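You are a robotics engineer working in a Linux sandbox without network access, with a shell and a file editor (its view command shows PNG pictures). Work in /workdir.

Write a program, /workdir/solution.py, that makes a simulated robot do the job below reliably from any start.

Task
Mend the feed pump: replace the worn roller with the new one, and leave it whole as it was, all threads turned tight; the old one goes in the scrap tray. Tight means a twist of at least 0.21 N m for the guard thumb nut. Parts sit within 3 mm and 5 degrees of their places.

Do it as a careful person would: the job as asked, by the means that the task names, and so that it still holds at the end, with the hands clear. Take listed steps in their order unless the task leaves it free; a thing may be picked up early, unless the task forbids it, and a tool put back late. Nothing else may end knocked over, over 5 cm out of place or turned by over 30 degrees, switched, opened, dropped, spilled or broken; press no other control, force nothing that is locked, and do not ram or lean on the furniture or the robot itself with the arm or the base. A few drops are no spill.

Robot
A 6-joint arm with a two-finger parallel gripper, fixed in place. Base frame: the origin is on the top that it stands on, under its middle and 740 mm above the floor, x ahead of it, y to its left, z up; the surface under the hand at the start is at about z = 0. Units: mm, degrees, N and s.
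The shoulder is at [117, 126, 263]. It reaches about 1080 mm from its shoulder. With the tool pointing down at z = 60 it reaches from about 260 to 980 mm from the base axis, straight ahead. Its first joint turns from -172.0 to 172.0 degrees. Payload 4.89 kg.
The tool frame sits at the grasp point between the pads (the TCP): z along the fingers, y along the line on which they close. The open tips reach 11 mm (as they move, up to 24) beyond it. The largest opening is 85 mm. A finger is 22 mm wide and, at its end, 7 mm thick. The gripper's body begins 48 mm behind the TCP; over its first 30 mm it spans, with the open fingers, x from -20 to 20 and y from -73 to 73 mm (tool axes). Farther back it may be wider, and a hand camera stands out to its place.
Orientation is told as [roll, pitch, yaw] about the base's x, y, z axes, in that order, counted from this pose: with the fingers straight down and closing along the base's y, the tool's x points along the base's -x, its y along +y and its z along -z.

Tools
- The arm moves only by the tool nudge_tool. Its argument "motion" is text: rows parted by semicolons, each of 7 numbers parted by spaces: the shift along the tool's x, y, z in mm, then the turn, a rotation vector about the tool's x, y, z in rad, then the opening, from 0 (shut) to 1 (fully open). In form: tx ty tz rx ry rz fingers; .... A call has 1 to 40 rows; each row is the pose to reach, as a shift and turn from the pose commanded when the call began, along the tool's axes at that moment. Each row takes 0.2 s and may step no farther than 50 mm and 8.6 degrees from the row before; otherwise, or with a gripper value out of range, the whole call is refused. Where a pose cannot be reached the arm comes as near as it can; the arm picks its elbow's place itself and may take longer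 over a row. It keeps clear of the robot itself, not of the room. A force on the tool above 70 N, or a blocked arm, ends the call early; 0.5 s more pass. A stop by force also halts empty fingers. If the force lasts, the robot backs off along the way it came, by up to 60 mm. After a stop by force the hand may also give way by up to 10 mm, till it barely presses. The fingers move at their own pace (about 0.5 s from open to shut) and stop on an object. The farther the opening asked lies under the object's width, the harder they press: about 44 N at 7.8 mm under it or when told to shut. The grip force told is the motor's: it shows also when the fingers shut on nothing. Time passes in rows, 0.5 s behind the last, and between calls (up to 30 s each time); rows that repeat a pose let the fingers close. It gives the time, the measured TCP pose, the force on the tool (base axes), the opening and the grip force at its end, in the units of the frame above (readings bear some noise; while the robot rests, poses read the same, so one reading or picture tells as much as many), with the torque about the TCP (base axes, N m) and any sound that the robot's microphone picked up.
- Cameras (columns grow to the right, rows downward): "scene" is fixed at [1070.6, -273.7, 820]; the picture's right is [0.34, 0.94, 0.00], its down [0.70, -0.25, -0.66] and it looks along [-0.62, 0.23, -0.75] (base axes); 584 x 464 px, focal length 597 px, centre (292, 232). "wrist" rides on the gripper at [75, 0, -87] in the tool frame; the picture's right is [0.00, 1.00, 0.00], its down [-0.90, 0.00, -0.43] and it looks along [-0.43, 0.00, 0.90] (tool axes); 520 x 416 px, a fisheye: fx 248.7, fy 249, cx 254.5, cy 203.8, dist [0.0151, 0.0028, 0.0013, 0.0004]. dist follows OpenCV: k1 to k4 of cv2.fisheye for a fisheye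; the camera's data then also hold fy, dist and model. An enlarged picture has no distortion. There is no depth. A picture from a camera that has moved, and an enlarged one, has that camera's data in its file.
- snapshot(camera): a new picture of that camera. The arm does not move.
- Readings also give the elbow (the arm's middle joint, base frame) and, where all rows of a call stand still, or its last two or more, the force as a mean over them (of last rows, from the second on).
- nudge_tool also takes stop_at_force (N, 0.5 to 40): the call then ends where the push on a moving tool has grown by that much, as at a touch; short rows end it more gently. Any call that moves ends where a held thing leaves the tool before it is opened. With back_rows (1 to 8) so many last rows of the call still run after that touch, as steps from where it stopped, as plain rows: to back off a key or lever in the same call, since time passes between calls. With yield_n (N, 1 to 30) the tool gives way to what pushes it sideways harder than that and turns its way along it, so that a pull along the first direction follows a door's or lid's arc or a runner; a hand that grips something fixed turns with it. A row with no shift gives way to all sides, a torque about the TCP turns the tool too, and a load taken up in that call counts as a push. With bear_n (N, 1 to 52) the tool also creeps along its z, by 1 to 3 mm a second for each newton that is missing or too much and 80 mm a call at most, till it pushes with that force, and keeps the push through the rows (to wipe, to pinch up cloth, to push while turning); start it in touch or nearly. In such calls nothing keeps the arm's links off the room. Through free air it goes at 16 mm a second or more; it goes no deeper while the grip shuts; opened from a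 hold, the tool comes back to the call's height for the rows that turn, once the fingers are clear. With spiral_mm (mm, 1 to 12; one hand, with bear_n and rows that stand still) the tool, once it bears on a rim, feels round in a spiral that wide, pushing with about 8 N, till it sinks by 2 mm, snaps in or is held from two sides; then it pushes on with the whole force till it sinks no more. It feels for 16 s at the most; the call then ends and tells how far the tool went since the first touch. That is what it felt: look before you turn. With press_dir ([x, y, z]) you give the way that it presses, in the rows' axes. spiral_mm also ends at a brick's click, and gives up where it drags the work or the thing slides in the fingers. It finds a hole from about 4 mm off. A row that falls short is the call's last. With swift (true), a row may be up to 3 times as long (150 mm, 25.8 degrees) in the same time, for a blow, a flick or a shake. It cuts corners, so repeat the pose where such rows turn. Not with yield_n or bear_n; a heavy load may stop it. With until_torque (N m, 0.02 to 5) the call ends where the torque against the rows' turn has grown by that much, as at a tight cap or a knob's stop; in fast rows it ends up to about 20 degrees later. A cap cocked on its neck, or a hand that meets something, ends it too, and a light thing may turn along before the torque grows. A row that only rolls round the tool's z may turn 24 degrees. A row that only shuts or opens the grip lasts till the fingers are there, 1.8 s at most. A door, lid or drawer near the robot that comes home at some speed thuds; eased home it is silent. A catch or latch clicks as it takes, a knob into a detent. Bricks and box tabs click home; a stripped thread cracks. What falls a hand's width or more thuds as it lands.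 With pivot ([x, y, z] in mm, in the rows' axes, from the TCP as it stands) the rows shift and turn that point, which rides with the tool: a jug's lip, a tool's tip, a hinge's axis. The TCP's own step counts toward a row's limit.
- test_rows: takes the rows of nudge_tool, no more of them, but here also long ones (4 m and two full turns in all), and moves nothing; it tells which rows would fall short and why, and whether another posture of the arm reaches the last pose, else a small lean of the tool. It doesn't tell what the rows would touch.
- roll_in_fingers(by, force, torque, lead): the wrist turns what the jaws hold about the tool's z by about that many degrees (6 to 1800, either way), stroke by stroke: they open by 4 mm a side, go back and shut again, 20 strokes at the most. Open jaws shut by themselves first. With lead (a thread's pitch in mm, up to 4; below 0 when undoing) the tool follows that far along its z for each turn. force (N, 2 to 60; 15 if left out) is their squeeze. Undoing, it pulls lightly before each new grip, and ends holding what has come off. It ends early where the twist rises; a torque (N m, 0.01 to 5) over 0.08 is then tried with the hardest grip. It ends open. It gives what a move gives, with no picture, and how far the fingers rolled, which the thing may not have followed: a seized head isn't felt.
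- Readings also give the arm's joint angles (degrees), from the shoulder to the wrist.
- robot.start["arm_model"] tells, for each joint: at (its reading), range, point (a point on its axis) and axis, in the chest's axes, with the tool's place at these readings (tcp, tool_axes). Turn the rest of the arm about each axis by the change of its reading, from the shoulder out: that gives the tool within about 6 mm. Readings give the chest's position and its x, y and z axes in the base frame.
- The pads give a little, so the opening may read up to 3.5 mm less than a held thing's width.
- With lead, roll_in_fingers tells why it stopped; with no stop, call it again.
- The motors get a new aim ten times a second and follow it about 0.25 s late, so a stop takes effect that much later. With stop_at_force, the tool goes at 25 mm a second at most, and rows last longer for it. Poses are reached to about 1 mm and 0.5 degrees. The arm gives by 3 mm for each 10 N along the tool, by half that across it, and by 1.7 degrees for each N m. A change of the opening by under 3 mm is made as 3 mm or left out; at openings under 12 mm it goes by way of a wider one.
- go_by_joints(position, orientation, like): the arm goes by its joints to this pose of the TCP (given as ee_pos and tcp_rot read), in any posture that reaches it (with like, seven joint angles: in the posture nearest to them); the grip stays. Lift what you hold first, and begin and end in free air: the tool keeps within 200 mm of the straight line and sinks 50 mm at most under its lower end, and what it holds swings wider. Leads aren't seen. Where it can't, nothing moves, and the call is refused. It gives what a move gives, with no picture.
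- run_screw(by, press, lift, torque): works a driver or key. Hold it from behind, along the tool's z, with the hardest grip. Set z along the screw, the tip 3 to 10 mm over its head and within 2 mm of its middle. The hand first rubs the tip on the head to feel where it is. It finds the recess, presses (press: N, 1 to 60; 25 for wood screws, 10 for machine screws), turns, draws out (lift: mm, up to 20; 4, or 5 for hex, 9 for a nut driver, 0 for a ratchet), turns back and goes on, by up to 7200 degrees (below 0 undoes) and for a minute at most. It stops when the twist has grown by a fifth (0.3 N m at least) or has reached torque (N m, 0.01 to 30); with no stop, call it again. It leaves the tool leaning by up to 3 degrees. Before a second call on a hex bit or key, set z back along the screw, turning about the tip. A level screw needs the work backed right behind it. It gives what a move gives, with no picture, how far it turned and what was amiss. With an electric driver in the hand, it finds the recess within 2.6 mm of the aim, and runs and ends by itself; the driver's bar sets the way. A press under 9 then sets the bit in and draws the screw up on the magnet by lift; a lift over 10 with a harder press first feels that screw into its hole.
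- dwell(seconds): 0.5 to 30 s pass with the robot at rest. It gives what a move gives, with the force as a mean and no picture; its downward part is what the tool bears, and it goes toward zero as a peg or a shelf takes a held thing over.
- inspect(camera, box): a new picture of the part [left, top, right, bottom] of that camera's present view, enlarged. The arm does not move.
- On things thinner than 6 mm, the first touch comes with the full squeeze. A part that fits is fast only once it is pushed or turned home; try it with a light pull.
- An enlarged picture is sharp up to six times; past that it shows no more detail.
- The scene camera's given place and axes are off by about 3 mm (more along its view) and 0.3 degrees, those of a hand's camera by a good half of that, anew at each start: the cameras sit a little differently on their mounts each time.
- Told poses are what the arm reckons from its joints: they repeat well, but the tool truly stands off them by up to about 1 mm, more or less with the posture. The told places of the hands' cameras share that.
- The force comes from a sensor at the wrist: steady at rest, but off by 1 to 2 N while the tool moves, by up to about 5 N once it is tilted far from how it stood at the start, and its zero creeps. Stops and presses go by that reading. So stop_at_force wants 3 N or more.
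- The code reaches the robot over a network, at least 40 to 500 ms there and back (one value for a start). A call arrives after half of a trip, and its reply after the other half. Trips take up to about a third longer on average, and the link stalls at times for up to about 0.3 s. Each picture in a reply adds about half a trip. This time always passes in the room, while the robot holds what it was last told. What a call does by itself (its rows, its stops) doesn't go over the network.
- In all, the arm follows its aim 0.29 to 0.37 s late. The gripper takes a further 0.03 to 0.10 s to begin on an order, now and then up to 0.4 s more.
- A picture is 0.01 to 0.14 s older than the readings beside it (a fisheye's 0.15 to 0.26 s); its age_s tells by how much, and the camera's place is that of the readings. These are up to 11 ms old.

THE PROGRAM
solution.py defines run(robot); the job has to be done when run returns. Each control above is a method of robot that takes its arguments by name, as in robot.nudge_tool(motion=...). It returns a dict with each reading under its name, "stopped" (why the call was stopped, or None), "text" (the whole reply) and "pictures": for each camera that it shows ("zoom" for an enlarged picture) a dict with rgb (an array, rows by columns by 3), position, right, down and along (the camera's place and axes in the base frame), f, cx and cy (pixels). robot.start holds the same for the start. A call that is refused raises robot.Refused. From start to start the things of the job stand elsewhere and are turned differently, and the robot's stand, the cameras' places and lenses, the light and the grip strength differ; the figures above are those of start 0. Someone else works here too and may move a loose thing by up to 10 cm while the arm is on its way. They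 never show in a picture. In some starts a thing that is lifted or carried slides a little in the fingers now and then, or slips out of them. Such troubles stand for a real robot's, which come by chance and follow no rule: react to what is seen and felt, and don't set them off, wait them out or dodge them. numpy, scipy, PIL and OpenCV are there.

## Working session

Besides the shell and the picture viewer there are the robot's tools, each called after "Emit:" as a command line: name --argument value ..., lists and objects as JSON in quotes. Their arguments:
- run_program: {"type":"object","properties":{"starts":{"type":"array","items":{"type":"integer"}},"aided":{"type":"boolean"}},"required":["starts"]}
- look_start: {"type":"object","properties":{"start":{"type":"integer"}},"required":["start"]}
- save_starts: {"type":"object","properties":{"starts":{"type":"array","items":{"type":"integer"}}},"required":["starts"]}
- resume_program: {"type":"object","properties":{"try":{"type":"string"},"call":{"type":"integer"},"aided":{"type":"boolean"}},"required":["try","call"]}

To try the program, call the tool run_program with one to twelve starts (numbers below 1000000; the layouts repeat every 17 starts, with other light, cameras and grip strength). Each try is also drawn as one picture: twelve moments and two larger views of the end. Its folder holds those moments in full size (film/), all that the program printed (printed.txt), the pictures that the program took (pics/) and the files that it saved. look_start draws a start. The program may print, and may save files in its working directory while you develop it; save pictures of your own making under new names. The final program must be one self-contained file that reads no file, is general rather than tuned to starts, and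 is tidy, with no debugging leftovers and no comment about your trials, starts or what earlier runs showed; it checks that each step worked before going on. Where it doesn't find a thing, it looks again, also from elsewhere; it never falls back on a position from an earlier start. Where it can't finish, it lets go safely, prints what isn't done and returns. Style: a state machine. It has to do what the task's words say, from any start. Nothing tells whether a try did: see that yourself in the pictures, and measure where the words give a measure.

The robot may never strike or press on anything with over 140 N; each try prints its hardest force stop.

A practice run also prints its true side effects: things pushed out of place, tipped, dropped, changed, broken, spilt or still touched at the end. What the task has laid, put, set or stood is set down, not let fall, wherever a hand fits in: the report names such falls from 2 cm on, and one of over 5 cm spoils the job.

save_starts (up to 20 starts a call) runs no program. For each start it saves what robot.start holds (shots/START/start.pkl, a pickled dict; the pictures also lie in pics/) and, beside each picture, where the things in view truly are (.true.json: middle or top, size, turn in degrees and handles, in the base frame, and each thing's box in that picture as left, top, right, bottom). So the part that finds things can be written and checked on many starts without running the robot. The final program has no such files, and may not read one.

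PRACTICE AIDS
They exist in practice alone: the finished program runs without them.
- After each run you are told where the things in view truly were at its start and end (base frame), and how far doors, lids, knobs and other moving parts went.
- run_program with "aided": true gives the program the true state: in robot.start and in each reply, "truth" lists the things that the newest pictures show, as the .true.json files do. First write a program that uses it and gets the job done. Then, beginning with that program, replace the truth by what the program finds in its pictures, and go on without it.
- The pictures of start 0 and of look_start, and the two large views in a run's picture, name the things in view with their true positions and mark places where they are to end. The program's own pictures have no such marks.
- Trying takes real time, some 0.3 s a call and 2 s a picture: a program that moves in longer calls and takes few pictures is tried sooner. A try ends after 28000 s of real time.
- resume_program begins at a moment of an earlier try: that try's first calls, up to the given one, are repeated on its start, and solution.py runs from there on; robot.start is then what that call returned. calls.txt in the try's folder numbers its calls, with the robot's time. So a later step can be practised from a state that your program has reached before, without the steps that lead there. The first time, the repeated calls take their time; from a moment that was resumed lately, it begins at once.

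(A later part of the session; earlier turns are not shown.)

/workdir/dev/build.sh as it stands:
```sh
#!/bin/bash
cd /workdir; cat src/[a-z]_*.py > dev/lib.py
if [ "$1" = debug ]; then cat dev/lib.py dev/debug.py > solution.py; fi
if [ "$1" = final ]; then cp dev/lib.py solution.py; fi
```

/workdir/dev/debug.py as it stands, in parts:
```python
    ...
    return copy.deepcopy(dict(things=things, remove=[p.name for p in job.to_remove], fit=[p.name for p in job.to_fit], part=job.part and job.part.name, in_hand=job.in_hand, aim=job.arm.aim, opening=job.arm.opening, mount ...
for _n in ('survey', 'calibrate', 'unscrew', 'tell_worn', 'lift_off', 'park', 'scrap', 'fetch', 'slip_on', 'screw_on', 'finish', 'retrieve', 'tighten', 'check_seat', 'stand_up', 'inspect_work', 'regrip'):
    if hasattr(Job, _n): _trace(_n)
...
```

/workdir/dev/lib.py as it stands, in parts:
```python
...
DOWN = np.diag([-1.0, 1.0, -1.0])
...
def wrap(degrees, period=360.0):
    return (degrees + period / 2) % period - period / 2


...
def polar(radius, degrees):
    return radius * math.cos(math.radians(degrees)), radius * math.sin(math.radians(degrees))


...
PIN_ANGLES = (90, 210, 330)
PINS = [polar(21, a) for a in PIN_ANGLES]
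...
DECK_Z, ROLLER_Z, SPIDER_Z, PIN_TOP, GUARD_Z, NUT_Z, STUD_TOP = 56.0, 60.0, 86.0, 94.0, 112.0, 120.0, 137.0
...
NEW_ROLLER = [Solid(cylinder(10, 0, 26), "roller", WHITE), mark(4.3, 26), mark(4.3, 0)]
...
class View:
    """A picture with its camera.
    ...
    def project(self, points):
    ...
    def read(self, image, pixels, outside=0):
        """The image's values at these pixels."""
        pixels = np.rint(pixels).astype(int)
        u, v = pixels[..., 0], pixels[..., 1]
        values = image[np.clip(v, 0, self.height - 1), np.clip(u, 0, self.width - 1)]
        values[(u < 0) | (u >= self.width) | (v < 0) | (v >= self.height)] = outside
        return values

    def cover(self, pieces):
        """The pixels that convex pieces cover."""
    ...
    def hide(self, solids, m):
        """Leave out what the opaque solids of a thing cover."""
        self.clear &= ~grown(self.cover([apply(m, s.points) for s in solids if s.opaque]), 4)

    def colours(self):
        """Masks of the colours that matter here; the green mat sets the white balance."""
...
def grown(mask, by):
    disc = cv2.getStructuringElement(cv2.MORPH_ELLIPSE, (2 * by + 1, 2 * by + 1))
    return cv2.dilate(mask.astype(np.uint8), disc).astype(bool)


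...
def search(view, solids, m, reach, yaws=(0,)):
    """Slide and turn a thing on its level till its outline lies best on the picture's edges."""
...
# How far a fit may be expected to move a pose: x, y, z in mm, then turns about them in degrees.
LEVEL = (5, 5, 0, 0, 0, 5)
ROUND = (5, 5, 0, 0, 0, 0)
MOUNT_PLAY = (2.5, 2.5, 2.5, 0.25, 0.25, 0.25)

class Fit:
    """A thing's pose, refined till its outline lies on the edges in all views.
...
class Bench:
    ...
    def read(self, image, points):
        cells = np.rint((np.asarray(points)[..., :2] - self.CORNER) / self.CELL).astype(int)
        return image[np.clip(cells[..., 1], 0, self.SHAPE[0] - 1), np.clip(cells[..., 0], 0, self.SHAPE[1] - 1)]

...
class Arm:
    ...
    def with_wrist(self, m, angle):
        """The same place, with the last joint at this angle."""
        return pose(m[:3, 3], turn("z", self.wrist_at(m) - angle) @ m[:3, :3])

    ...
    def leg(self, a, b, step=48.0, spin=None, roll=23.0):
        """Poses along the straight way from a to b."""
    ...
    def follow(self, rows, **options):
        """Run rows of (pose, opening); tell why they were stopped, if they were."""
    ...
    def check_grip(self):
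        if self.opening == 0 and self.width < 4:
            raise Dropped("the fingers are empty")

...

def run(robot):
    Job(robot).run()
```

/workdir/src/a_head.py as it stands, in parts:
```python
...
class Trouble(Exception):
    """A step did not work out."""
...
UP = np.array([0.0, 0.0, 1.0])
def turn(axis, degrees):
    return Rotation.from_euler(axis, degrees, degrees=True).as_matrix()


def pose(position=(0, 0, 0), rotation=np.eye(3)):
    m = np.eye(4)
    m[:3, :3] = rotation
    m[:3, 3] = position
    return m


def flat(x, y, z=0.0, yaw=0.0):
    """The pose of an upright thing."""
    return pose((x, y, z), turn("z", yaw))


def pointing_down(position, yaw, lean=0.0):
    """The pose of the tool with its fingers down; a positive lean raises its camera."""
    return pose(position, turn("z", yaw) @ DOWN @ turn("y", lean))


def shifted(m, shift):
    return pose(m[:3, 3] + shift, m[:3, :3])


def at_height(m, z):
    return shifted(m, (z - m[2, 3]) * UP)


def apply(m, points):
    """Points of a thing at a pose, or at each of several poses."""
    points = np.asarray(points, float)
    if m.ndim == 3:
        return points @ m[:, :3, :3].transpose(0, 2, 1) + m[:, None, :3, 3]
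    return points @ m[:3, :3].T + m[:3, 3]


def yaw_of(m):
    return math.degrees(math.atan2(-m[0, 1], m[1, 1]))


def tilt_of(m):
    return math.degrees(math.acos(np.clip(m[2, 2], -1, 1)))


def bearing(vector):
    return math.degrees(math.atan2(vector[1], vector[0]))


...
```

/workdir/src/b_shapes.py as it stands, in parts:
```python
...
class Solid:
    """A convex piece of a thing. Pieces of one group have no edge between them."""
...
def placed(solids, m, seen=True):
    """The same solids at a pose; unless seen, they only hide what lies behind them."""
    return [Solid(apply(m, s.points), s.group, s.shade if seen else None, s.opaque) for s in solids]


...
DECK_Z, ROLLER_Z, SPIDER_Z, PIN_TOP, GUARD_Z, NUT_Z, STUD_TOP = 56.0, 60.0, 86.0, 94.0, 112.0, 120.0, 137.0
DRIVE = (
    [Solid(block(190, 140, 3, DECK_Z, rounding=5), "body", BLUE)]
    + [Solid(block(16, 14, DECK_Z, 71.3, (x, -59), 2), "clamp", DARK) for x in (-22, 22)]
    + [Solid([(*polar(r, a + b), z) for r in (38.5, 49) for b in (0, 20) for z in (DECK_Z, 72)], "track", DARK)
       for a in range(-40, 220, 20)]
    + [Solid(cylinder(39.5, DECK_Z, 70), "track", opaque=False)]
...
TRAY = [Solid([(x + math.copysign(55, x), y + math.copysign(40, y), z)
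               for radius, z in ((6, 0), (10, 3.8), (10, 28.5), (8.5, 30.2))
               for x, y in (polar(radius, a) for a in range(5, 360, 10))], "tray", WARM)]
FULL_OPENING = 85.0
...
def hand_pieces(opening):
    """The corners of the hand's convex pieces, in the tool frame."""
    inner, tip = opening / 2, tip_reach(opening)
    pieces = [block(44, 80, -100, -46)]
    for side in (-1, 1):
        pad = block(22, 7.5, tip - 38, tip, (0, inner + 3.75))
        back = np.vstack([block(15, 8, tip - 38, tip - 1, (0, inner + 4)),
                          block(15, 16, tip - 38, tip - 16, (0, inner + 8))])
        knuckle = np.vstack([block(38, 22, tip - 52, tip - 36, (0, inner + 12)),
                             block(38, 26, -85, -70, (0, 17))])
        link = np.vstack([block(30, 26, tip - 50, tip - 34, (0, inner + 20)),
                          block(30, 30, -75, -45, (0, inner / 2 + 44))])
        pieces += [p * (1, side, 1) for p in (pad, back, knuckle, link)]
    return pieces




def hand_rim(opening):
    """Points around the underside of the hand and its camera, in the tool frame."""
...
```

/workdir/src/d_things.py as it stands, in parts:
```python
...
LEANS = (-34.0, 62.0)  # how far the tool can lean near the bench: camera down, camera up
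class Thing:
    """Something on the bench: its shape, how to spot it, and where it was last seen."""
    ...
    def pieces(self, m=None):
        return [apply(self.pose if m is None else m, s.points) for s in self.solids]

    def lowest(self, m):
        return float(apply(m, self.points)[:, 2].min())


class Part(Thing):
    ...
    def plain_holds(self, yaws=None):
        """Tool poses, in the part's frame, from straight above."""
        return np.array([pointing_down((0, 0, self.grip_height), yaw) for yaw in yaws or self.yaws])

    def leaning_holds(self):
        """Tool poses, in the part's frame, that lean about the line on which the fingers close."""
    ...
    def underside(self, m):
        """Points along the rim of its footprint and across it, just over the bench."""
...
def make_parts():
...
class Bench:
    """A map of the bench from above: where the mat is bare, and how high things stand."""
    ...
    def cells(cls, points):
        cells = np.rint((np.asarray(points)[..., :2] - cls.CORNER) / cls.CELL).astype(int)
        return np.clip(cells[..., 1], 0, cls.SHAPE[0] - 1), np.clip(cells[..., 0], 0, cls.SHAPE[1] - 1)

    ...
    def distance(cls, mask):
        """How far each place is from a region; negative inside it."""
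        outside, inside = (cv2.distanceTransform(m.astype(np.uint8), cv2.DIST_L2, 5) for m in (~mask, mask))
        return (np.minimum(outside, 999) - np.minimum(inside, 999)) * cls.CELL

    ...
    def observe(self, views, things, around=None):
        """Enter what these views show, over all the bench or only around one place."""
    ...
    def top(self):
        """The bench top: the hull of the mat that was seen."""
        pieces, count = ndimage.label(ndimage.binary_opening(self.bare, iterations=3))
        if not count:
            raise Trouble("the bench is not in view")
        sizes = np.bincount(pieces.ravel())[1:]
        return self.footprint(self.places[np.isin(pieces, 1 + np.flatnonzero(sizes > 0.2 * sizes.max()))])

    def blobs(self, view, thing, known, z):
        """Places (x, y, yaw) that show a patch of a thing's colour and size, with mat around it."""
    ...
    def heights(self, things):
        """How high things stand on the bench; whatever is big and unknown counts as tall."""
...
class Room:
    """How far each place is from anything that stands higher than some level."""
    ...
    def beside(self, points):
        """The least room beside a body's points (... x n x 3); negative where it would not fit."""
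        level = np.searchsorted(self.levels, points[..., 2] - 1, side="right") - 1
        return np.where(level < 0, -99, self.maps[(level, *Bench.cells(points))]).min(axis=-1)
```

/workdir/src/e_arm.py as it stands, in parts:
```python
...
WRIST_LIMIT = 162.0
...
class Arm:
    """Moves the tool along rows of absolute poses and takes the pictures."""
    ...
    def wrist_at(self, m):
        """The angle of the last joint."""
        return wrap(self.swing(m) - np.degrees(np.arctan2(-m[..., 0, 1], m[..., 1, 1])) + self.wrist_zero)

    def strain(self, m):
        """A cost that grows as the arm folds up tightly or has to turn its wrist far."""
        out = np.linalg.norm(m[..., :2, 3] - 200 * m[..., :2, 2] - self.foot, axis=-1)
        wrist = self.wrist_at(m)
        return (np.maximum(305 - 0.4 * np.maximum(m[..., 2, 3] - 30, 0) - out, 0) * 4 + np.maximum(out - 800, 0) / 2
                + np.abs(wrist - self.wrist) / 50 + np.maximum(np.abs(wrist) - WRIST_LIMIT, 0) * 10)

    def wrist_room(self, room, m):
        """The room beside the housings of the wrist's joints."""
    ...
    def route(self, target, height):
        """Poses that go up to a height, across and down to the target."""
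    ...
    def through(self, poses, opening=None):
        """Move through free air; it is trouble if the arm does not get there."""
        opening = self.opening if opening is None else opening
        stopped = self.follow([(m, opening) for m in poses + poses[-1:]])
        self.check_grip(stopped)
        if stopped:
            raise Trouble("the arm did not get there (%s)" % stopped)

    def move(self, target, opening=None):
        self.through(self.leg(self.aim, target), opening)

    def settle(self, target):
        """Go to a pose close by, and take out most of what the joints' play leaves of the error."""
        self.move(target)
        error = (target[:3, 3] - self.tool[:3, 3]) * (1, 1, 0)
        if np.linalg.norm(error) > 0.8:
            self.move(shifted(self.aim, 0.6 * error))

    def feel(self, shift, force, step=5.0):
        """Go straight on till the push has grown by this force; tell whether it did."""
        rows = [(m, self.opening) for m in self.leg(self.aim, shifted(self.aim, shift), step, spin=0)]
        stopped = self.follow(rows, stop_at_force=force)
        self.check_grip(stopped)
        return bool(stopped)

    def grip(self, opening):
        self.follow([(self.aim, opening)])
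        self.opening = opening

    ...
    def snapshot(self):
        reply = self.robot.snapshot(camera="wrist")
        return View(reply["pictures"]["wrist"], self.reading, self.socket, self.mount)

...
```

```bash
cd /workdir; python - <<'E'
s=open('src/b_shapes.py').read()
s=s.replace("    return pieces\n\n\n\n\ndef hand_rim","    return pieces\n\n\ndef hand_rim")+"\n\n"
open('src/b_shapes.py','w').write(s)
E
rm src/f_job.py
cat > src/f_worker.py <<'E'
# ---------------------------------------------------------------- looking, planning and handling

CARRY_Z = 192.0  # TCP height at which a held part clears the studs
HIGH_Z = 380.0  # TCP height over everything on the bench
GOOD_MATCH = 0.6


class Missing(Trouble):
    """A thing is not where it was last seen."""

    def __init__(self, thing):
        super().__init__("the %s is not where it was" % thing.name)
        self.thing = thing


class Worker:
    """What is known of the bench, and the skills that the steps of the job are made of."""

    def __init__(self, robot):
        self.robot, self.arm, self.bench = robot, Arm(robot), Bench()
        self.pump = Thing("pump", DRIVE, "blue", (9000, 50000), 360)
        self.tray = Thing("scrap tray", TRAY, "red", (5000, 22000), 180)
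        self.nuts, self.guard, self.spider, self.worn, self.new = make_parts()
        self.parts = [*self.nuts, self.guard, self.spider, self.worn, self.new]
        self.part = None  # the part being worked on
        self.in_hand = None  # its pose in the tool frame, while it is held

    # ---- what is known

    def known(self, but=None):
        """The things whose places are known."""
        for part in self.parts:
            if part.fitted:
                part.pose = None if self.pump.pose is None or part.seat is None else self.pump.pose @ part.seat
        return [t for t in (self.pump, self.tray, *self.parts) if t.pose is not None and t is not but]

    def room(self, but=None):
        return Room(self.bench.heights(self.known(but)))

    def shape_of(self, thing):
        """A thing's solids; for the pump, with the parts that are on it now."""
        if thing is not self.pump:
            return thing.solids
        solids = list(thing.solids)
        for part in self.parts:
            if part.fitted and part.seat is not None:
                solids += placed([s for s in part.solids if not s.group.startswith("mark")], part.seat)
        return [Solid(s.points, s.group, s.shade) if s.group == "plate" else s for s in solids]

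    # ---- looking

    def without_held(self, view):
        if self.in_hand is not None:
            view.hide(self.part.solids, self.arm.tool @ self.in_hand)
        return view

    def close_up(self, thing, m, margin=10.0):
        return self.without_held(self.arm.close_up(apply(m, thing.points), margin))

    def measure(self, thing, view, m, reach, yaws=(0,)):
        """Fit a thing that stands near the pose m; None if it does not show there."""
        solids = self.shape_of(thing)
        far = m[2, 3] < view.eye[2] - 350
        play = (5, 5, 3 * far, 0, 0, 5 if thing.period or tilt_of(m) > 10 else 0)
        fit = Fit([view], solids, search(view, solids, m, reach, yaws), play)
        fit.pose = at_height(fit.pose, m[2, 3])
        good = fit.match > GOOD_MATCH and fit.seen > 0.25
        if good and isinstance(thing, Part):
            inside = view.cover([apply(fit.pose, s.points) for s in solids if s.opaque]) & view.clear
            good = inside.any() and view.colours()["mat"][inside].mean() < 0.3
        return fit if good else None

    def look_again(self, thing, reach=8.0):
        """Measure a thing from where the hand is."""
        turns = (-2, 0, 2) if thing.radius > 50 else (-8, -4, 0, 4, 8) if thing.period else (0,)
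        fit = self.measure(thing, self.close_up(thing, thing.pose, reach + 4), thing.pose, reach, turns)
        if not fit:
            raise Missing(thing)
        thing.pose = fit.pose

    def look_around(self, place):
        """See that the pump and the tray have not been moved, and map the bench around a place."""
        view = self.without_held(self.arm.snapshot())
        mat = view.colours()["mat"]
        for thing in (self.pump, self.tray):
            inside = ~grown(~view.cover(thing.pieces()[:1]), 3) & view.clear
            if inside.sum() > 400 and mat[inside].mean() > 0.15:
                raise Missing(thing)
        self.bench.observe([view], self.known(), around=place)

    def spot(self, thing, view):
        """Look for a thing in an overview that the hand camera has just taken."""
        level = DECK_Z if thing is self.pump else thing.height * 0.7
        for x, y, yaw in self.bench.blobs(view, thing, self.known(but=thing), level)[:4]:
            zoom = self.close_up(thing, flat(x, y, 0, yaw), 25)
            if thing.period == 120:
                tries = [(0, range(0, 120, 8))]
            elif thing.period:
                tries = [(yaw + quarter, range(-9, 10, 3)) for quarter in range(0, thing.period, 90)]
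            else:
                tries = [(0, (0,))]
            fits = [self.measure(thing, zoom, flat(x, y, 0, yaw), 8 + thing.radius / 6, turns) for yaw, turns in tries]
            if any(fits):
                thing.pose = max(filter(None, fits), key=lambda fit: fit.match).pose
                return True
        return False

    def overviews(self, middle):
        """Take the hand high over the bench, to one place after another, and yield what it sees."""
        arm, heading, out = self.arm, bearing(middle), float(np.linalg.norm(middle[:2]))
        for farther, aside in ((-40, 30), (-110, -170), (170, -30), (-150, 170), (120, 150), (120, -220)):
            place = turn("z", heading) @ (np.clip(out + farther, 350, 800), aside, HIGH_Z)
            arm.through(arm.route(pointing_down(place, heading), min(HIGH_Z, max(arm.aim[2, 3], 330))),
                        FULL_OPENING if self.in_hand is None else None)
            yield self.without_held(arm.snapshot())

    def watch_held(self):
        """Measure how the part sits in the fingers now: it may have slid."""
        part, tool = self.part, self.arm.tool
        expected = tool @ self.in_hand
        view = self.arm.close_up(apply(expected, part.points), 9)
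        play, best = (2, 2, 2, 0, 0, 3 if part.period else 0), None
        for slide in (0, 3, 6, 9, -3):
            fit = Fit([view], part.solids, search(view, part.solids, shifted(expected, -slide * UP), 3), play,
                      reaches=(6, 4, 3, 2))
            best = fit if best is None or fit.match > best.match else best
            if best.match > 0.75:
                break
        if best.match > 0.5:
            self.in_hand = np.linalg.inv(tool) @ best.pose
        return best.match > 0.5

    def held_plainly(self):
        """Tell whether the held part hangs straight and is deep enough in the fingers to be fitted."""
        return tilt_of(self.in_hand) > 176 and self.in_hand[2, 3] < self.part.grip_height + 6.5

    # ---- planning

    def way_to(self, target):
        """The way to a pose, high enough for what stands between."""
        line = np.linspace(self.arm.aim[:3, 3], target[:3, 3], 30)
        room = Bench.distance(self.bench.heights([]) >= Bench.TALL)[Bench.cells(line)].min()
        return self.arm.route(target, CARRY_Z if room > 40 else 330)

    def first_in_reach(self, tools, scores, then=()):
        """The best of these tool poses that the arm can go to."""
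        for k in np.argsort(-scores)[:40]:
            if scores[k] > -500 and self.arm.reaches(self.way_to(tools[k])):
                return tools[k]
        return None

    def roomiest(self, tools, opening, room, worth=0.0):
        """The best of these tool poses: room for the hand and for its way in counts most."""
        arm, rim = self.arm, hand_rim(opening)
        free = np.minimum(room.beside(apply(tools, np.vstack([rim, rim - (0, 0, 30)]))), arm.wrist_room(room, tools))
        lean = np.degrees(np.arccos(np.clip(-tools[:, 2, 2], -1, 1)))
        scores = worth + np.minimum(free, 25) + 3 * np.minimum(free, 6) - lean / 6 - arm.strain(tools)
        return self.first_in_reach(tools, scores - 1000 * ((free < 1) | (lean > LEANS[1])))

    def plan_grasp(self, part):
        """Where to take a part: from straight above if that can be done, else with a lean."""
        room, grasp = self.room(but=part), None
        if tilt_of(part.pose) < 4:
            across = (0, 180) if part is self.worn and part.fitted else None
            grasp = self.roomiest(part.pose @ part.plain_holds(across), part.opening, room)
        if grasp is None and not part.fitted:
            holds, worth = part.leaning_holds()
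            grasp = self.roomiest(part.pose @ holds, part.opening, room, worth)
        if grasp is None:
            raise Trouble("the fingers cannot get at the %s" % part.name)
        return grasp

    def plan_parking(self, part):
        """A free place near the pump for the held part: the tool's pose there."""
        arm, bench, pump = self.arm, self.bench, self.pump.pose[:3, 3]
        rest = part.rest(np.linalg.inv(self.in_hand))
        level = rest[1] if rest else pointing_down((0, 0, self.in_hand[2, 3]), 0)
        body = part.underside(level @ self.in_hand)
        rim = np.vstack([apply(level, hand_rim(part.opening)), body])
        room, from_edge = self.room(but=part), Bench.distance(~bench.top())
        places = bench.places[::4, ::4][bench.bare[::4, ::4]]
        out, from_pump = np.linalg.norm(places - arm.foot, axis=1), np.linalg.norm(places - pump[:2], axis=1)
        usable = (out > 320) & (out < 780) & (from_pump < 420) & (room.maps[0][Bench.cells(places)] > 15)
        places, from_pump = places[usable], from_pump[usable]
        line = np.linspace(places, np.tile(pump[:2], (len(places), 1)), 12, axis=1)
        detour = np.maximum(60 - Bench.distance(room.heights >= Bench.TALL)[Bench.cells(line)].min(axis=1), 0)
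        tools, scores = [], []
        for yaw in range(0, 360, 15):
            frames = np.tile(flat(0, 0, 0, yaw), (len(places), 1, 1))
            frames[:, :2, 3] = places
            tool = frames @ level
            free = np.minimum(room.beside(apply(frames, rim)), arm.wrist_room(room, tool))
            edge = from_edge[Bench.cells(apply(frames, body))].min(axis=1)
            score = (np.minimum(free, 30) + 3 * np.minimum(free, 10) + np.minimum(edge, 90) / 5
                     + 2 * np.minimum(edge, 30) - from_pump / 25 - detour / 5 - arm.strain(tool)
                     - 20 * (np.abs(arm.wrist_at(tool)) > WRIST_LIMIT - 20) - 1000 * (np.minimum(free, edge) < 4))
            best = np.argsort(-score)[:3]
            tools += list(tool[best])
            scores += list(score[best])
        place = self.first_in_reach(tools, np.array(scores)) if tools else None
        if place is None:
            raise Trouble("there is no room for the %s" % part.name)
        return place

    # ---- handling

    def reach_for(self, part, grasp):
        """Bring the open fingers round a part, measuring it on the way."""
        arm, hold = self.arm, np.linalg.inv(part.pose) @ grasp
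        lean = math.degrees(math.atan2(grasp[2, 0], -grasp[2, 2]))
        over = pointing_down((*part.pose[:2, 3], max(CARRY_Z, grasp[2, 3] + 50)), yaw_of(grasp), np.clip(lean, 0, 25))
        arm.through(self.way_to(over), part.opening)
        if part.fitted:
            self.look_again(self.pump)
            self.known()
        else:
            self.look_around(part.pose[:3, 3])
            self.look_again(part, 14)
        short = part.height - part.grip_height + 30 if abs(lean) < 1 else 30
        back = pose((0, 0, -short))
        arm.through(arm.route(part.pose @ hold @ back, over[2, 3]))
        self.look_again(part, 4)
        arm.settle(part.pose @ hold @ back)
        if arm.feel(arm.aim[:3, 2] * short, 6):
            arm.move(arm.aim @ back)
            raise Trouble("the fingers met something on the way to the %s" % part.name)

    def take_hold(self, part):
        """Shut the fingers on the part and note how it sits in them."""
        arm = self.arm
        arm.grip(0)
        if abs(arm.width - part.width) > 3:
            arm.move(arm.aim, part.opening)
            arm.move(arm.aim @ pose((0, 0, -30)))
            raise Trouble("the fingers did not close on the %s" % part.name)
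        self.in_hand = np.linalg.inv(arm.tool) @ part.pose
        self.in_hand[1, 3] = 0

    def let_go(self):
        part, arm = self.part, self.arm
        part.pose = arm.tool @ self.in_hand
        arm.grip(part.opening - 2)
        self.in_hand = None
        arm.move(shifted(arm.aim, 30 * UP))

    def set_down(self, level):
        """Lower the held part till it stands on a top at this level, and let go."""
        arm, part = self.arm, self.part
        self.watch_held()
        arm.move(shifted(arm.aim, (level + 12 - part.lowest(arm.tool @ self.in_hand)) * UP))
        for _ in range(3):
            if not arm.feel((level - 5 - part.lowest(arm.tool @ self.in_hand)) * UP, 4, step=2.5):
                raise Trouble("the %s found nothing to stand on" % part.name)
            if part.lowest(arm.tool @ self.in_hand) < level + 2:
                break
            self.watch_held()
            if part.lowest(arm.tool @ self.in_hand) < level + 2:
                break
        self.let_go()
        if tilt_of(part.pose) < part.rights + 5:
            part.pose = flat(*part.pose[:2, 3], level, yaw_of(part.pose))
        part.pose = shifted(part.pose, (level - part.lowest(part.pose)) * UP)


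E
python - <<'E'
s=open('/workdir/src/f_worker.py').read()
s=s.replace("def first_in_reach(self, tools, scores, then=()):","def first_in_reach(self, tools, scores):")
open('/workdir/src/f_worker.py','w').write(s)
E
```

```text
(no output)
```

```bash
cd /workdir; cat > src/g_job.py <<'E'
# ---------------------------------------------------------------- the job

PITCH = 1.25
THREAD = 8.0  # how high a nut sits over its seat at the start of the thread
TIGHT = 0.40  # N m, with a margin over what is asked
MOST_VISITS = 10  # of one state for one part


class Job(Worker):
    """The state machine. Each state does one step, checks it and returns the next state."""

    def __init__(self, robot):
        super().__init__(robot)
        self.to_remove = [*self.nuts, self.guard, self.spider, self.worn]
        self.to_fit = [self.new, self.spider, self.guard, *self.nuts]
        self.sought = None  # the thing that has to be found again

    # ---- finding

    def survey(self):
        """Find the pump, the tray and the new roller, and map the free places."""
        start, bench = self.robot.start, self.bench
        views = [View(start["pictures"]["scene"], start)]
        rough = bench.blobs(views[0], self.pump, [], DECK_Z) + bench.blobs(self.arm.lens, self.pump, [], DECK_Z)
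        missing = [self.pump, self.tray, self.new]
        for view in self.overviews(np.array(rough[0][:2]) if rough else self.arm.aim[:2, 3]):
            views.append(view)
            missing = [thing for thing in missing if not self.spot(thing, view)]
            if not missing and len(views) > 3:
                bench.observe(views, self.known())
                return self.calibrate
        print("not found yet:", ", ".join(thing.name for thing in missing))
        return self.survey

    def calibrate(self):
        """Look at the pump from three sides, which tells how the hand camera really sits."""
        arm, pump, solids, views = self.arm, self.pump, self.shape_of(self.pump), []
        for angle, height in ((-20, 250), (70, 200), (160, 200)):
            arm.through(self.way_to(arm.with_wrist(pointing_down((*pump.pose[:2, 3], height), 0), angle)), FULL_OPENING)
            views.append(self.close_up(pump, pump.pose, 14))
        fit = Fit(views, solids, search(views[0], solids, pump.pose, 8), mount=arm.mount, reaches=(10, 8, 6, 4, 3, 2, 2))
        either_way = (fit.pose, fit.pose @ flat(0, 0, 0, 180))
        pump.pose = max(either_way, key=lambda m: Fit(views, solids, m, reaches=(2,)).match)
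        if min(Fit([view], solids, pump.pose, (0.2, 0.2, 0, 0, 0, 0), reaches=(2,)).match for view in views) < GOOD_MATCH:
            return self.survey
        arm.mount = fit.mount
        return self.choose

    def find_again(self):
        """Search the bench for a thing that is not where it was."""
        thing = self.sought
        for view in self.overviews(thing.pose[:3, 3]):
            if self.spot(thing, view):
                self.bench.observe([view], self.known(), around=thing.pose[:3, 3])
                return self.choose
        return self.find_again

    def tell_worn(self):
        """See which of the three rollers is the brown one."""
        arm, pump = self.arm, self.pump
        arm.through(self.way_to(pointing_down((*pump.pose[:2, 3], CARRY_Z), yaw_of(arm.aim))), 60)
        self.look_again(pump)
        view, warmth = self.close_up(pump, pump.pose), []
        for pin in PINS:
            face = [(*np.add(pin, polar(7, a)), SPIDER_Z) for a in range(0, 360, 20)]
            red, _, blue = np.median(view.read(view.rgb, view.project(apply(pump.pose, face))), axis=0)
            warmth.append(math.log((red + 8) / (blue + 8)))
        *sound, worn = np.argsort(warmth)
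        if warmth[worn] - warmth[sound[1]] < 0.15:
            raise Trouble("no roller looks worn")
        self.worn.seat = self.new.seat = flat(*PINS[worn], ROLLER_Z, PIN_ANGLES[worn])
        pump.solids = DRIVE + [s for k in sound for s in placed(NEW_ROLLER[:1], flat(*PINS[k], ROLLER_Z))]
        return self.choose

    # ---- what comes next

    def choose(self):
        """Pick the next step from what is still to do."""
        if not self.to_remove and not self.to_fit:
            return self.finish
        part = self.part = (self.to_remove or self.to_fit)[0]
        if self.in_hand is not None:
            if part is self.worn:
                return self.scrap
            return self.slip_on if not self.to_remove and self.held_plainly() else self.park
        if not part.fitted:
            return self.fetch
        if not self.to_remove:
            return self.screw_on if part in self.nuts else self.check_seat
        if part.seat is None:
            return self.tell_worn
        return self.unscrew if part in self.nuts else self.lift_off

    # ---- taking apart

    def grip_nut(self, angle):
        """Take hold of the nut on its stud, with the wrist at this angle."""
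        nut = self.part
        self.known()
        self.reach_for(nut, self.arm.with_wrist(nut.pose @ nut.plain_holds()[0], angle))
        self.take_hold(nut)

    def swing_back(self, axis, angle, z):
        """Rows that open the fingers, turn the wrist to an angle at a height, and shut them again."""
        arm, wide = self.arm, 38.0
        here = pointing_down((*axis, z), yaw_of(arm.aim))
        back = arm.leg(here, arm.with_wrist(here, angle))
        return [(here, 0), (here, wide)] + [(m, wide) for m in back + back[-1:]] + [(back[-1], 0)]

    def stroke(self, start, angle, roll=23.0):
        """Rows that turn a held nut till the wrist is at an angle, following its thread."""
        end = self.arm.with_wrist(start, angle)
        spin = self.arm.spin(start, end)
        return [(m, 0) for m in self.arm.leg(start, shifted(end, PITCH * spin / 360 * UP), spin=spin, roll=roll)]

    def unscrew(self):
        """Turn a nut off stroke by stroke; a light pull after each tells whether it is free."""
        arm, nut = self.arm, self.part
        self.grip_nut(WRIST_LIMIT)
        axis, rows = arm.aim[:2, 3], []
        for _ in range(14):
            rows += self.stroke(rows[-1][0] if rows else arm.aim, -WRIST_LIMIT)
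            level = rows[-1][0][2, 3]
            stopped = arm.follow(rows + [(shifted(rows[-1][0], 2.2 * UP), 0)] * 2)
            arm.check_grip(stopped)
            if stopped:
                break
            if arm.tool[2, 3] > level + 1.3:
                nut.fitted, nut.pose = False, None
                if not arm.feel(14 * UP, 9):
                    return self.park
                nut.fitted = True
            rows = self.swing_back(axis, WRIST_LIMIT, level)
        self.let_go()
        raise Trouble("the %s does not come off" % nut.name)

    def lift_off(self):
        """Draw the guard, the spider or the worn roller off its studs or pins."""
        part = self.part
        self.known()
        self.reach_for(part, self.plan_grasp(part))
        self.take_hold(part)
        part.fitted, part.pose = False, None
        if self.arm.feel((part.travel + 4) * UP, 15):
            self.let_go()
            part.fitted = True
            raise Trouble("the %s sticks" % part.name)
        return self.choose

    def park(self):
        """Set the held part down on a free place of the bench."""
        arm, part = self.arm, self.part
        for _ in range(4):
            place = self.plan_parking(part)
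            arm.through(self.way_to(at_height(place, CARRY_Z)))
            self.look_around(place[:3, 3])
            points = np.vstack([apply(place, hand_rim(part.opening)), part.underside(place @ self.in_hand)])
            if self.room(but=part).beside(points) > 3:
                break
        else:
            raise Trouble("there is no room for the %s" % part.name)
        arm.move(shifted(place, 40 * UP))
        self.set_down(0)
        if part in self.to_remove:
            self.to_remove.remove(part)
        return self.choose

    def scrap(self):
        """Set the worn roller down in the middle of the tray."""
        arm, part, tray = self.arm, self.part, self.tray
        level = pointing_down((0, 0, 4), 0)
        level = shifted(level, -part.lowest(level @ self.in_hand) * UP + 4 * UP)
        tools = np.array([tray.pose @ flat(0, 0, 0, yaw) @ level for yaw in range(0, 360, 15)])
        place = self.roomiest(tools, part.opening, self.room(but=tray))
        if place is None:
            raise Trouble("the tray is out of reach")
        over_tray = np.linalg.inv(tray.pose) @ place
        arm.through(self.way_to(at_height(place, CARRY_Z)))
        self.look_again(tray, 14)
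        arm.move(shifted(tray.pose @ over_tray, 50 * UP))
        self.set_down(4)
        self.to_remove.remove(part)
        return self.choose

    # ---- putting together

    def fetch(self):
        """Pick a loose part up."""
        part = self.part
        self.reach_for(part, self.plan_grasp(part))
        self.take_hold(part)
        part.pose = None
        return self.choose

    def seat_for_tool(self, turned):
        """The tool pose that puts the held part on its seat, with the tool turned about this far on the pump."""
        part = self.part
        seat = self.pump.pose @ part.seat
        yaw = yaw_of(self.pump.pose) + turned
        if part.period:
            yaw -= wrap(yaw_of(pointing_down((0, 0, 0), yaw) @ self.in_hand) - yaw_of(seat), part.period)
        tool = pointing_down((0, 0, 0), yaw)
        return shifted(tool, seat[:3, 3] - (tool @ self.in_hand)[:3, 3])

    def above_seat(self):
        """How high the held part's foot is over its seat."""
        return (self.arm.tool @ self.in_hand)[2, 3] - self.part.seat[2, 3]

    def slip_on(self):
        """Put the held part over its pins or studs and lower it."""
        arm, part = self.arm, self.part
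        seat = self.pump.pose @ part.seat
        if part in self.nuts:
            first = arm.with_wrist(seat @ part.plain_holds()[0], -WRIST_LIMIT)
        else:
            first = self.roomiest(seat @ part.plain_holds((0, 180) if part is self.new else None), part.opening, self.room())
            if first is None:
                raise Trouble("the fingers cannot get at the seat of the %s" % part.name)
        turned = yaw_of(first) - yaw_of(self.pump.pose)
        arm.through(self.way_to(at_height(self.seat_for_tool(turned), max(CARRY_Z, first[2, 3] + part.travel + 14))))
        self.look_again(self.pump)
        arm.move(shifted(self.seat_for_tool(turned), (part.travel + 12) * UP))
        if not self.watch_held() or not self.held_plainly():
            return self.park
        self.look_again(self.pump, 4)
        home = THREAD + 2 if part in self.nuts else 2
        for offset in [(0, 0)] + [polar(r, a) for r, step in ((1.3, 60), (2.6, 40)) for a in range(0, 360, step)]:
            arm.settle(shifted(self.seat_for_tool(turned), (*offset, part.travel + 4)))
            arm.feel(-(self.above_seat() + 3) * UP, 5, step=3)
            if self.above_seat() > home:
                self.watch_held()
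            if self.above_seat() < home:
                break
            arm.feel((part.travel + 4 - self.above_seat()) * UP, 15)
        else:
            raise Trouble("the %s does not go on" % part.name)
        part.fitted = True
        if part in self.nuts:
            return self.screw_on
        self.let_go()
        return self.check_seat

    def screw_on(self):
        """Run the nut down its stud."""
        arm, nut = self.arm, self.part
        if self.in_hand is None:
            self.grip_nut(-WRIST_LIMIT)
        axis = (self.pump.pose @ nut.seat)[:2, 3]
        arm.move(pointing_down(arm.aim[:3, 3] - 0.6 * UP, yaw_of(arm.aim)))
        for _ in range(12):
            if arm.follow(self.stroke(arm.aim, WRIST_LIMIT, 23 if self.above_seat() > 1.5 else 12), until_torque=0.12):
                return self.tighten
            grip = NUT_Z + self.above_seat() + nut.grip_height
            rows = self.swing_back(axis, -WRIST_LIMIT, grip)
            arm.follow([(arm.aim, rows[1][1])] + rows[1:])
            self.in_hand = pose((0, 0, nut.grip_height), DOWN)
        self.let_go()
        raise Trouble("the %s does not take the thread" % nut.name)

    def tighten(self):
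        """Turn the nut in small steps till the twist, read at rest, is enough."""
        arm, nut = self.arm, self.part
        arm.check_grip()
        if arm.wrist > WRIST_LIMIT - 50:
            arm.follow(self.swing_back(arm.aim[:2, 3], arm.wrist - 90, arm.aim[2, 3]))
        for _ in range(16):
            step = 6 if arm.twist < TIGHT - 0.2 else 3
            arm.follow([(pose(arm.aim[:3, 3], turn("z", -step) @ arm.aim[:3, :3]), 0)])
            if arm.twist >= TIGHT:
                print("the %s is tight: %.2f N m" % (nut.name, arm.twist))
                self.let_go()
                return self.check_seat
        arm.follow(self.swing_back(arm.aim[:2, 3], -WRIST_LIMIT, arm.aim[2, 3]))
        return self.screw_on

    def check_seat(self):
        """See that the part lies on its seat."""
        part = self.part
        seat = self.pump.pose @ part.seat
        view = self.close_up(part, seat)
        fit = Fit([view], part.solids, search(view, part.solids, seat, 3), (2, 2, 2, 0, 0, 3 if part.period else 0),
                  reaches=(6, 4, 3, 2))
        if fit.match < 0.5 or np.linalg.norm((fit.pose - seat)[:3, 3]) > 3:
            raise Trouble("the %s is not on its seat" % part.name)
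        self.to_fit.remove(part)
        return self.choose

    def finish(self):
        self.arm.move(at_height(self.arm.aim, 260), FULL_OPENING)
        print("The pump is mended.")
        return None

    # ---- when a step fails

    def retrieve(self):
        """Look for a part that has left the fingers."""
        arm, part = self.arm, self.part
        part.fitted, part.pose, self.in_hand = False, arm.tool, None
        arm.move(at_height(arm.aim, max(arm.aim[2, 3], CARRY_Z)), FULL_OPENING)
        self.sought = part
        return self.find_again

    def give_up(self):
        """Put down what is held, take the hand clear and tell what is left to do."""
        for part in self.to_remove:
            print("NOT DONE: the %s is not taken off" % part.name)
        for part in self.to_fit:
            print("NOT DONE: the %s is not fitted" % part.name)
        return None

    def run(self):
        state, visits = self.survey, {}
        while state:
            key = state.__name__, self.part
            visits[key] = visits.get(key, 0) + 1
            if visits[key] > MOST_VISITS and state != self.choose:
                state = self.give_up
            try:
                state = state()
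            except Dropped:
                print("the %s has left the fingers" % self.part.name)
                state = self.retrieve
            except Missing as trouble:
                print(trouble)
                self.sought, state = trouble.thing, self.find_again
            except (Trouble, self.robot.Refused) as trouble:
                print(trouble)
                state = self.choose if self.pump.pose is not None else self.survey


def run(robot):
    Job(robot).run()
E
python - <<'E'
s=open('/workdir/src/c_view.py').read()
s=s.replace('''        """Leave out what the opaque solids of a thing cover."""
        self.clear &= ~grown(self.cover([apply(m, s.points) for s in solids if s.opaque]), 4)''','''        """Leave out what a thing covers."""
        self.clear &= ~grown(self.cover([apply(m, s.points) for s in solids]), 4)''')
s=s.replace('''LEVEL = (5, 5, 0, 0, 0, 5)
ROUND = (5, 5, 0, 0, 0, 0)
''','''LEVEL = (5, 5, 0, 0, 0, 5)
''')
open('/workdir/src/c_view.py','w').write(s)
s=open('/workdir/src/f_worker.py').read()
s=s.replace('''    def without_held(self, view):
        if self.in_hand is not None:
            view.hide(self.part.solids, self.arm.tool @ self.in_hand)
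        return view

    def close_up(self, thing, m, margin=10.0):
        return self.without_held(self.arm.close_up(apply(m, thing.points), margin))
''','''    def without_held(self, view, see_through=False):
        if self.in_hand is not None:
            view.hide([s for s in self.part.solids if s.opaque or not see_through], self.arm.tool @ self.in_hand)
        return view

    def close_up(self, thing, m, margin=10.0):
        return self.without_held(self.arm.close_up(apply(m, thing.points), margin), see_through=True)
''')
s=s.replace('''Thing("pump", DRIVE, "blue", (9000, 50000), 360)
''','''Thing("pump", DRIVE, "blue", (9000, 50000), 360)
        self.pump.solids = DRIVE + [s for p in PINS for s in placed(NEW_ROLLER[:1], flat(*p, ROLLER_Z), seen=False)]
''')
open('/workdir/src/f_worker.py','w').write(s)
s=open('/workdir/dev/debug.py').read()
s=s.replace("'inspect_work', 'regrip')","'inspect_work', 'regrip', 'find_again', 'give_up', 'locate')")
s=s.replace("def run(robot):\n    try:","MOST_VISITS = 4\ndef run(robot):\n    try:")
open('/workdir/dev/debug.py','w').write(s)
E
dev/build.sh debug; python -c "import solution"; python -m pyflakes dev/lib.py 2>/dev/null | head
```

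```text
(no output)
```

```bash
cd /workdir; wc -l src/*.py; cat dev/build.sh; cat src/a_head.py src/b_shapes.py
```

```text
   86 src/a_head.py
  122 src/b_shapes.py
  264 src/c_view.py
  205 src/d_things.py
  207 src/e_arm.py
  265 src/f_worker.py
  332 src/g_job.py
 1481 total
#!/bin/bash
cd /workdir; cat src/[a-z]_*.py > dev/lib.py
if [ "$1" = debug ]; then cat dev/lib.py dev/debug.py > solution.py; fi
if [ "$1" = final ]; then cp dev/lib.py solution.py; fi
"""Mend the feed pump: swap the worn roller for the new one and close the pump again.

Parts are found by fitting their outlines to the pictures. Lengths are in mm and
angles in degrees; a pose is a 4 x 4 matrix in the base frame.
"""
import math

import cv2
import numpy as np
from scipy import ndimage
from scipy.spatial import ConvexHull
from scipy.spatial.transform import Rotation


class Trouble(Exception):
    """A step did not work out."""


# ---------------------------------------------------------------- poses

DOWN = np.diag([-1.0, 1.0, -1.0])
UP = np.array([0.0, 0.0, 1.0])


def turn(axis, degrees):
    return Rotation.from_euler(axis, degrees, degrees=True).as_matrix()


def pose(position=(0, 0, 0), rotation=np.eye(3)):
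    m = np.eye(4)
    m[:3, :3] = rotation
    m[:3, 3] = position
    return m


def flat(x, y, z=0.0, yaw=0.0):
    """The pose of an upright thing."""
    return pose((x, y, z), turn("z", yaw))


def pointing_down(position, yaw, lean=0.0):
    """The pose of the tool with its fingers down; a positive lean raises its camera."""
    return pose(position, turn("z", yaw) @ DOWN @ turn("y", lean))


def shifted(m, shift):
    return pose(m[:3, 3] + shift, m[:3, :3])


def at_height(m, z):
    return shifted(m, (z - m[2, 3]) * UP)


def apply(m, points):
    """Points of a thing at a pose, or at each of several poses."""
    points = np.asarray(points, float)
    if m.ndim == 3:
        return points @ m[:, :3, :3].transpose(0, 2, 1) + m[:, None, :3, 3]
    return points @ m[:3, :3].T + m[:3, 3]


def yaw_of(m):
    return math.degrees(math.atan2(-m[0, 1], m[1, 1]))


def tilt_of(m):
    return math.degrees(math.acos(np.clip(m[2, 2], -1, 1)))


def bearing(vector):
    return math.degrees(math.atan2(vector[1], vector[0]))


def wrap(degrees, period=360.0):
    return (degrees + period / 2) % period - period / 2


def apart(a, b):
    """The distance between two poses as seen from above."""
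    return float(np.linalg.norm(a[:2, 3] - b[:2, 3]))


def tool_pose(reading):
    return pose(reading["ee_pos"], turn("xyz", reading["tcp_rot"]) @ DOWN)


# ---------------------------------------------------------------- shapes

# How brightness, greenness and blueness change on leaving a solid's outline (0: either way).
DARK, BLUE, WARM, WHITE, ANY = (1, 1, 1), (0, 1, -1), (0, 1, 1), (-1, 1, 1), (0, 0, 0)


class Solid:
    """A convex piece of a thing. Pieces of one group have no edge between them."""

    def __init__(self, points, group, shade=None, opaque=True):
        hull = ConvexHull(points)
        self.points = np.asarray(points, float)[hull.vertices]
        self.planes = np.unique(hull.equations.round(5), axis=0)
        self.group, self.shade, self.opaque = group, shade, opaque

    def blocks(self, eye, points):
        """Tell which lines of sight, from the eye to these points, pass through the solid."""
        start = self.planes[:, :3] @ eye + self.planes[:, 3]
        rate = (points - eye) @ self.planes[:, :3].T
        crossing = -start / np.where(np.abs(rate) < 1e-9, 1e-9, rate)
        enter = np.where(rate < 0, crossing, 0).max(axis=1)
        leave = np.where(rate >= 0, crossing, 1).min(axis=1)
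        return enter < np.minimum(leave, 0.997)


def cylinder(radius, bottom, top, at=(0, 0), chamfer=0.0):
    angles = np.linspace(0, 2 * np.pi, 36, endpoint=False)
    rings = [(radius, bottom), (radius, top - chamfer), (radius - chamfer, top)]
    return np.array([(at[0] + r * np.cos(a), at[1] + r * np.sin(a), z) for r, z in rings for a in angles])


def block(length, width, bottom, top, at=(0, 0), rounding=0.0):
    half = np.array([length, width, top - bottom]) / 2
    ball = [np.array([math.cos(a) * math.cos(b), math.sin(a) * math.cos(b), math.sin(b)])
            for a in np.linspace(0, np.pi / 2, 4) for b in np.linspace(0, np.pi / 2, 4)]
    corner = half - rounding + rounding * np.array(ball)
    signs = [(x, y, z) for x in (-1, 1) for y in (-1, 1) for z in (-1, 1)]
    return np.vstack([corner * s for s in signs]) + (at[0], at[1], (top + bottom) / 2)


def mark(radius, z, at=(0, 0)):
    """A circle on a flat face, such as the mouth of a bore."""
    return Solid(cylinder(radius, z - 0.02, z + 0.02, at), "mark %g" % z, ANY, opaque=False)


def polar(radius, degrees):
    return radius * math.cos(math.radians(degrees)), radius * math.sin(math.radians(degrees))


def placed(solids, m, seen=True):
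    """The same solids at a pose; unless seen, they only hide what lies behind them."""
    return [Solid(apply(m, s.points), s.group, s.shade if seen else None, s.opaque) for s in solids]


PIN_ANGLES = (90, 210, 330)
PINS = [polar(21, a) for a in PIN_ANGLES]
STUDS = [(-66.0, 0.0), (66.0, 0.0)]
DECK_Z, ROLLER_Z, SPIDER_Z, PIN_TOP, GUARD_Z, NUT_Z, STUD_TOP = 56.0, 60.0, 86.0, 94.0, 112.0, 120.0, 137.0

DRIVE = (
    [Solid(block(190, 140, 3, DECK_Z, rounding=5), "body", BLUE)]
    + [Solid(block(16, 14, DECK_Z, 71.3, (x, -59), 2), "clamp", DARK) for x in (-22, 22)]
    + [Solid([(*polar(r, a + b), z) for r in (38.5, 49) for b in (0, 20) for z in (DECK_Z, 72)], "track", DARK)
       for a in range(-40, 220, 20)]
    + [Solid(cylinder(39.5, DECK_Z, 70), "track", opaque=False)]
    + [Solid(cylinder(7, DECK_Z, GUARD_Z, s), "post", ANY) for s in STUDS]
    + [Solid(cylinder(4, GUARD_Z, STUD_TOP, s, 1), "post", ANY) for s in STUDS]
    + [Solid(cylinder(3, ROLLER_Z, PIN_TOP, p, 1), "pin") for p in PINS]
)
NUT = [Solid(cylinder(15, 4.8, 16), "nut", DARK), Solid(cylinder(9, 0, 4.8), "nut", DARK),
       mark(4.7, 16), mark(4.7, 0)]
GUARD = [Solid(block(39.8, 13.8, 8, 24.9, rounding=2.8), "handle", DARK),
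         Solid(block(164, 58, 0, 8), "plate", ANY, opaque=False)]
SPIDER = (
    [Solid(cylinder(9, 0, 21.6, chamfer=1.2), "spider", WARM)]
    + [Solid(cylinder(7.75, 0, 7.1, p), "spider", WARM) for p in PINS]
    + [Solid(block(12, 7.8, 0, 7, (9, 0)) @ turn("z", a).T, "spider", WARM) for a in PIN_ANGLES]
    + [mark(4.3, z, p) for p in PINS for z in (0, 7.1)]
)
NEW_ROLLER = [Solid(cylinder(10, 0, 26), "roller", WHITE), mark(4.3, 26), mark(4.3, 0)]
WORN_ROLLER = [Solid(cylinder(9.7, 0, 26), "worn", WARM), mark(4.3, 26), mark(4.3, 0)]
TRAY = [Solid([(x + math.copysign(55, x), y + math.copysign(40, y), z)
               for radius, z in ((6, 0), (10, 3.8), (10, 28.5), (8.5, 30.2))
               for x, y in (polar(radius, a) for a in range(5, 360, 10))], "tray", WARM)]

FULL_OPENING = 85.0


def tip_reach(opening):
    """How far the finger tips stand beyond the TCP."""
    return math.sqrt(56.8 ** 2 - (opening / 2 - 5.4) ** 2) - 32.3


def hand_pieces(opening):
    """The corners of the hand's convex pieces, in the tool frame."""
    inner, tip = opening / 2, tip_reach(opening)
    pieces = [block(44, 80, -100, -46)]
    for side in (-1, 1):
        pad = block(22, 7.5, tip - 38, tip, (0, inner + 3.75))
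        back = np.vstack([block(15, 8, tip - 38, tip - 1, (0, inner + 4)),
                          block(15, 16, tip - 38, tip - 16, (0, inner + 8))])
        knuckle = np.vstack([block(38, 22, tip - 52, tip - 36, (0, inner + 12)),
                             block(38, 26, -85, -70, (0, 17))])
        link = np.vstack([block(30, 26, tip - 50, tip - 34, (0, inner + 20)),
                          block(30, 30, -75, -45, (0, inner / 2 + 44))])
        pieces += [p * (1, side, 1) for p in (pad, back, knuckle, link)]
    return pieces


def hand_rim(opening):
    """Points around the underside of the hand and its camera, in the tool frame."""
    inner, tip = opening / 2, tip_reach(opening)
    points = [(x, side * y, z) for side in (-1, 1) for half, y, z in (
        (11, inner, tip), (11, inner + 8, tip), (11, inner + 8, tip - 18), (8, inner + 16, tip - 16),
        (19, inner + 8, tip - 36), (19, inner + 19, tip - 36), (19, inner + 30, tip - 36),
        (20, max(inner + 32, 60), -40), (20, 73, -55)) for x in (-half, 0, half)]
    points += [(x, y, -46) for x in (-22, 22) for y in (-30, -10, 10, 30)]
    points += [(x, y, -74) for x in (55, 85, 112) for y in (-25, 0, 25)]
    points += [(*polar(radius, a), z) for radius, z in ((45, -75), (55, -120)) for a in range(0, 360, 30)]
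    return np.array(points, float)
```

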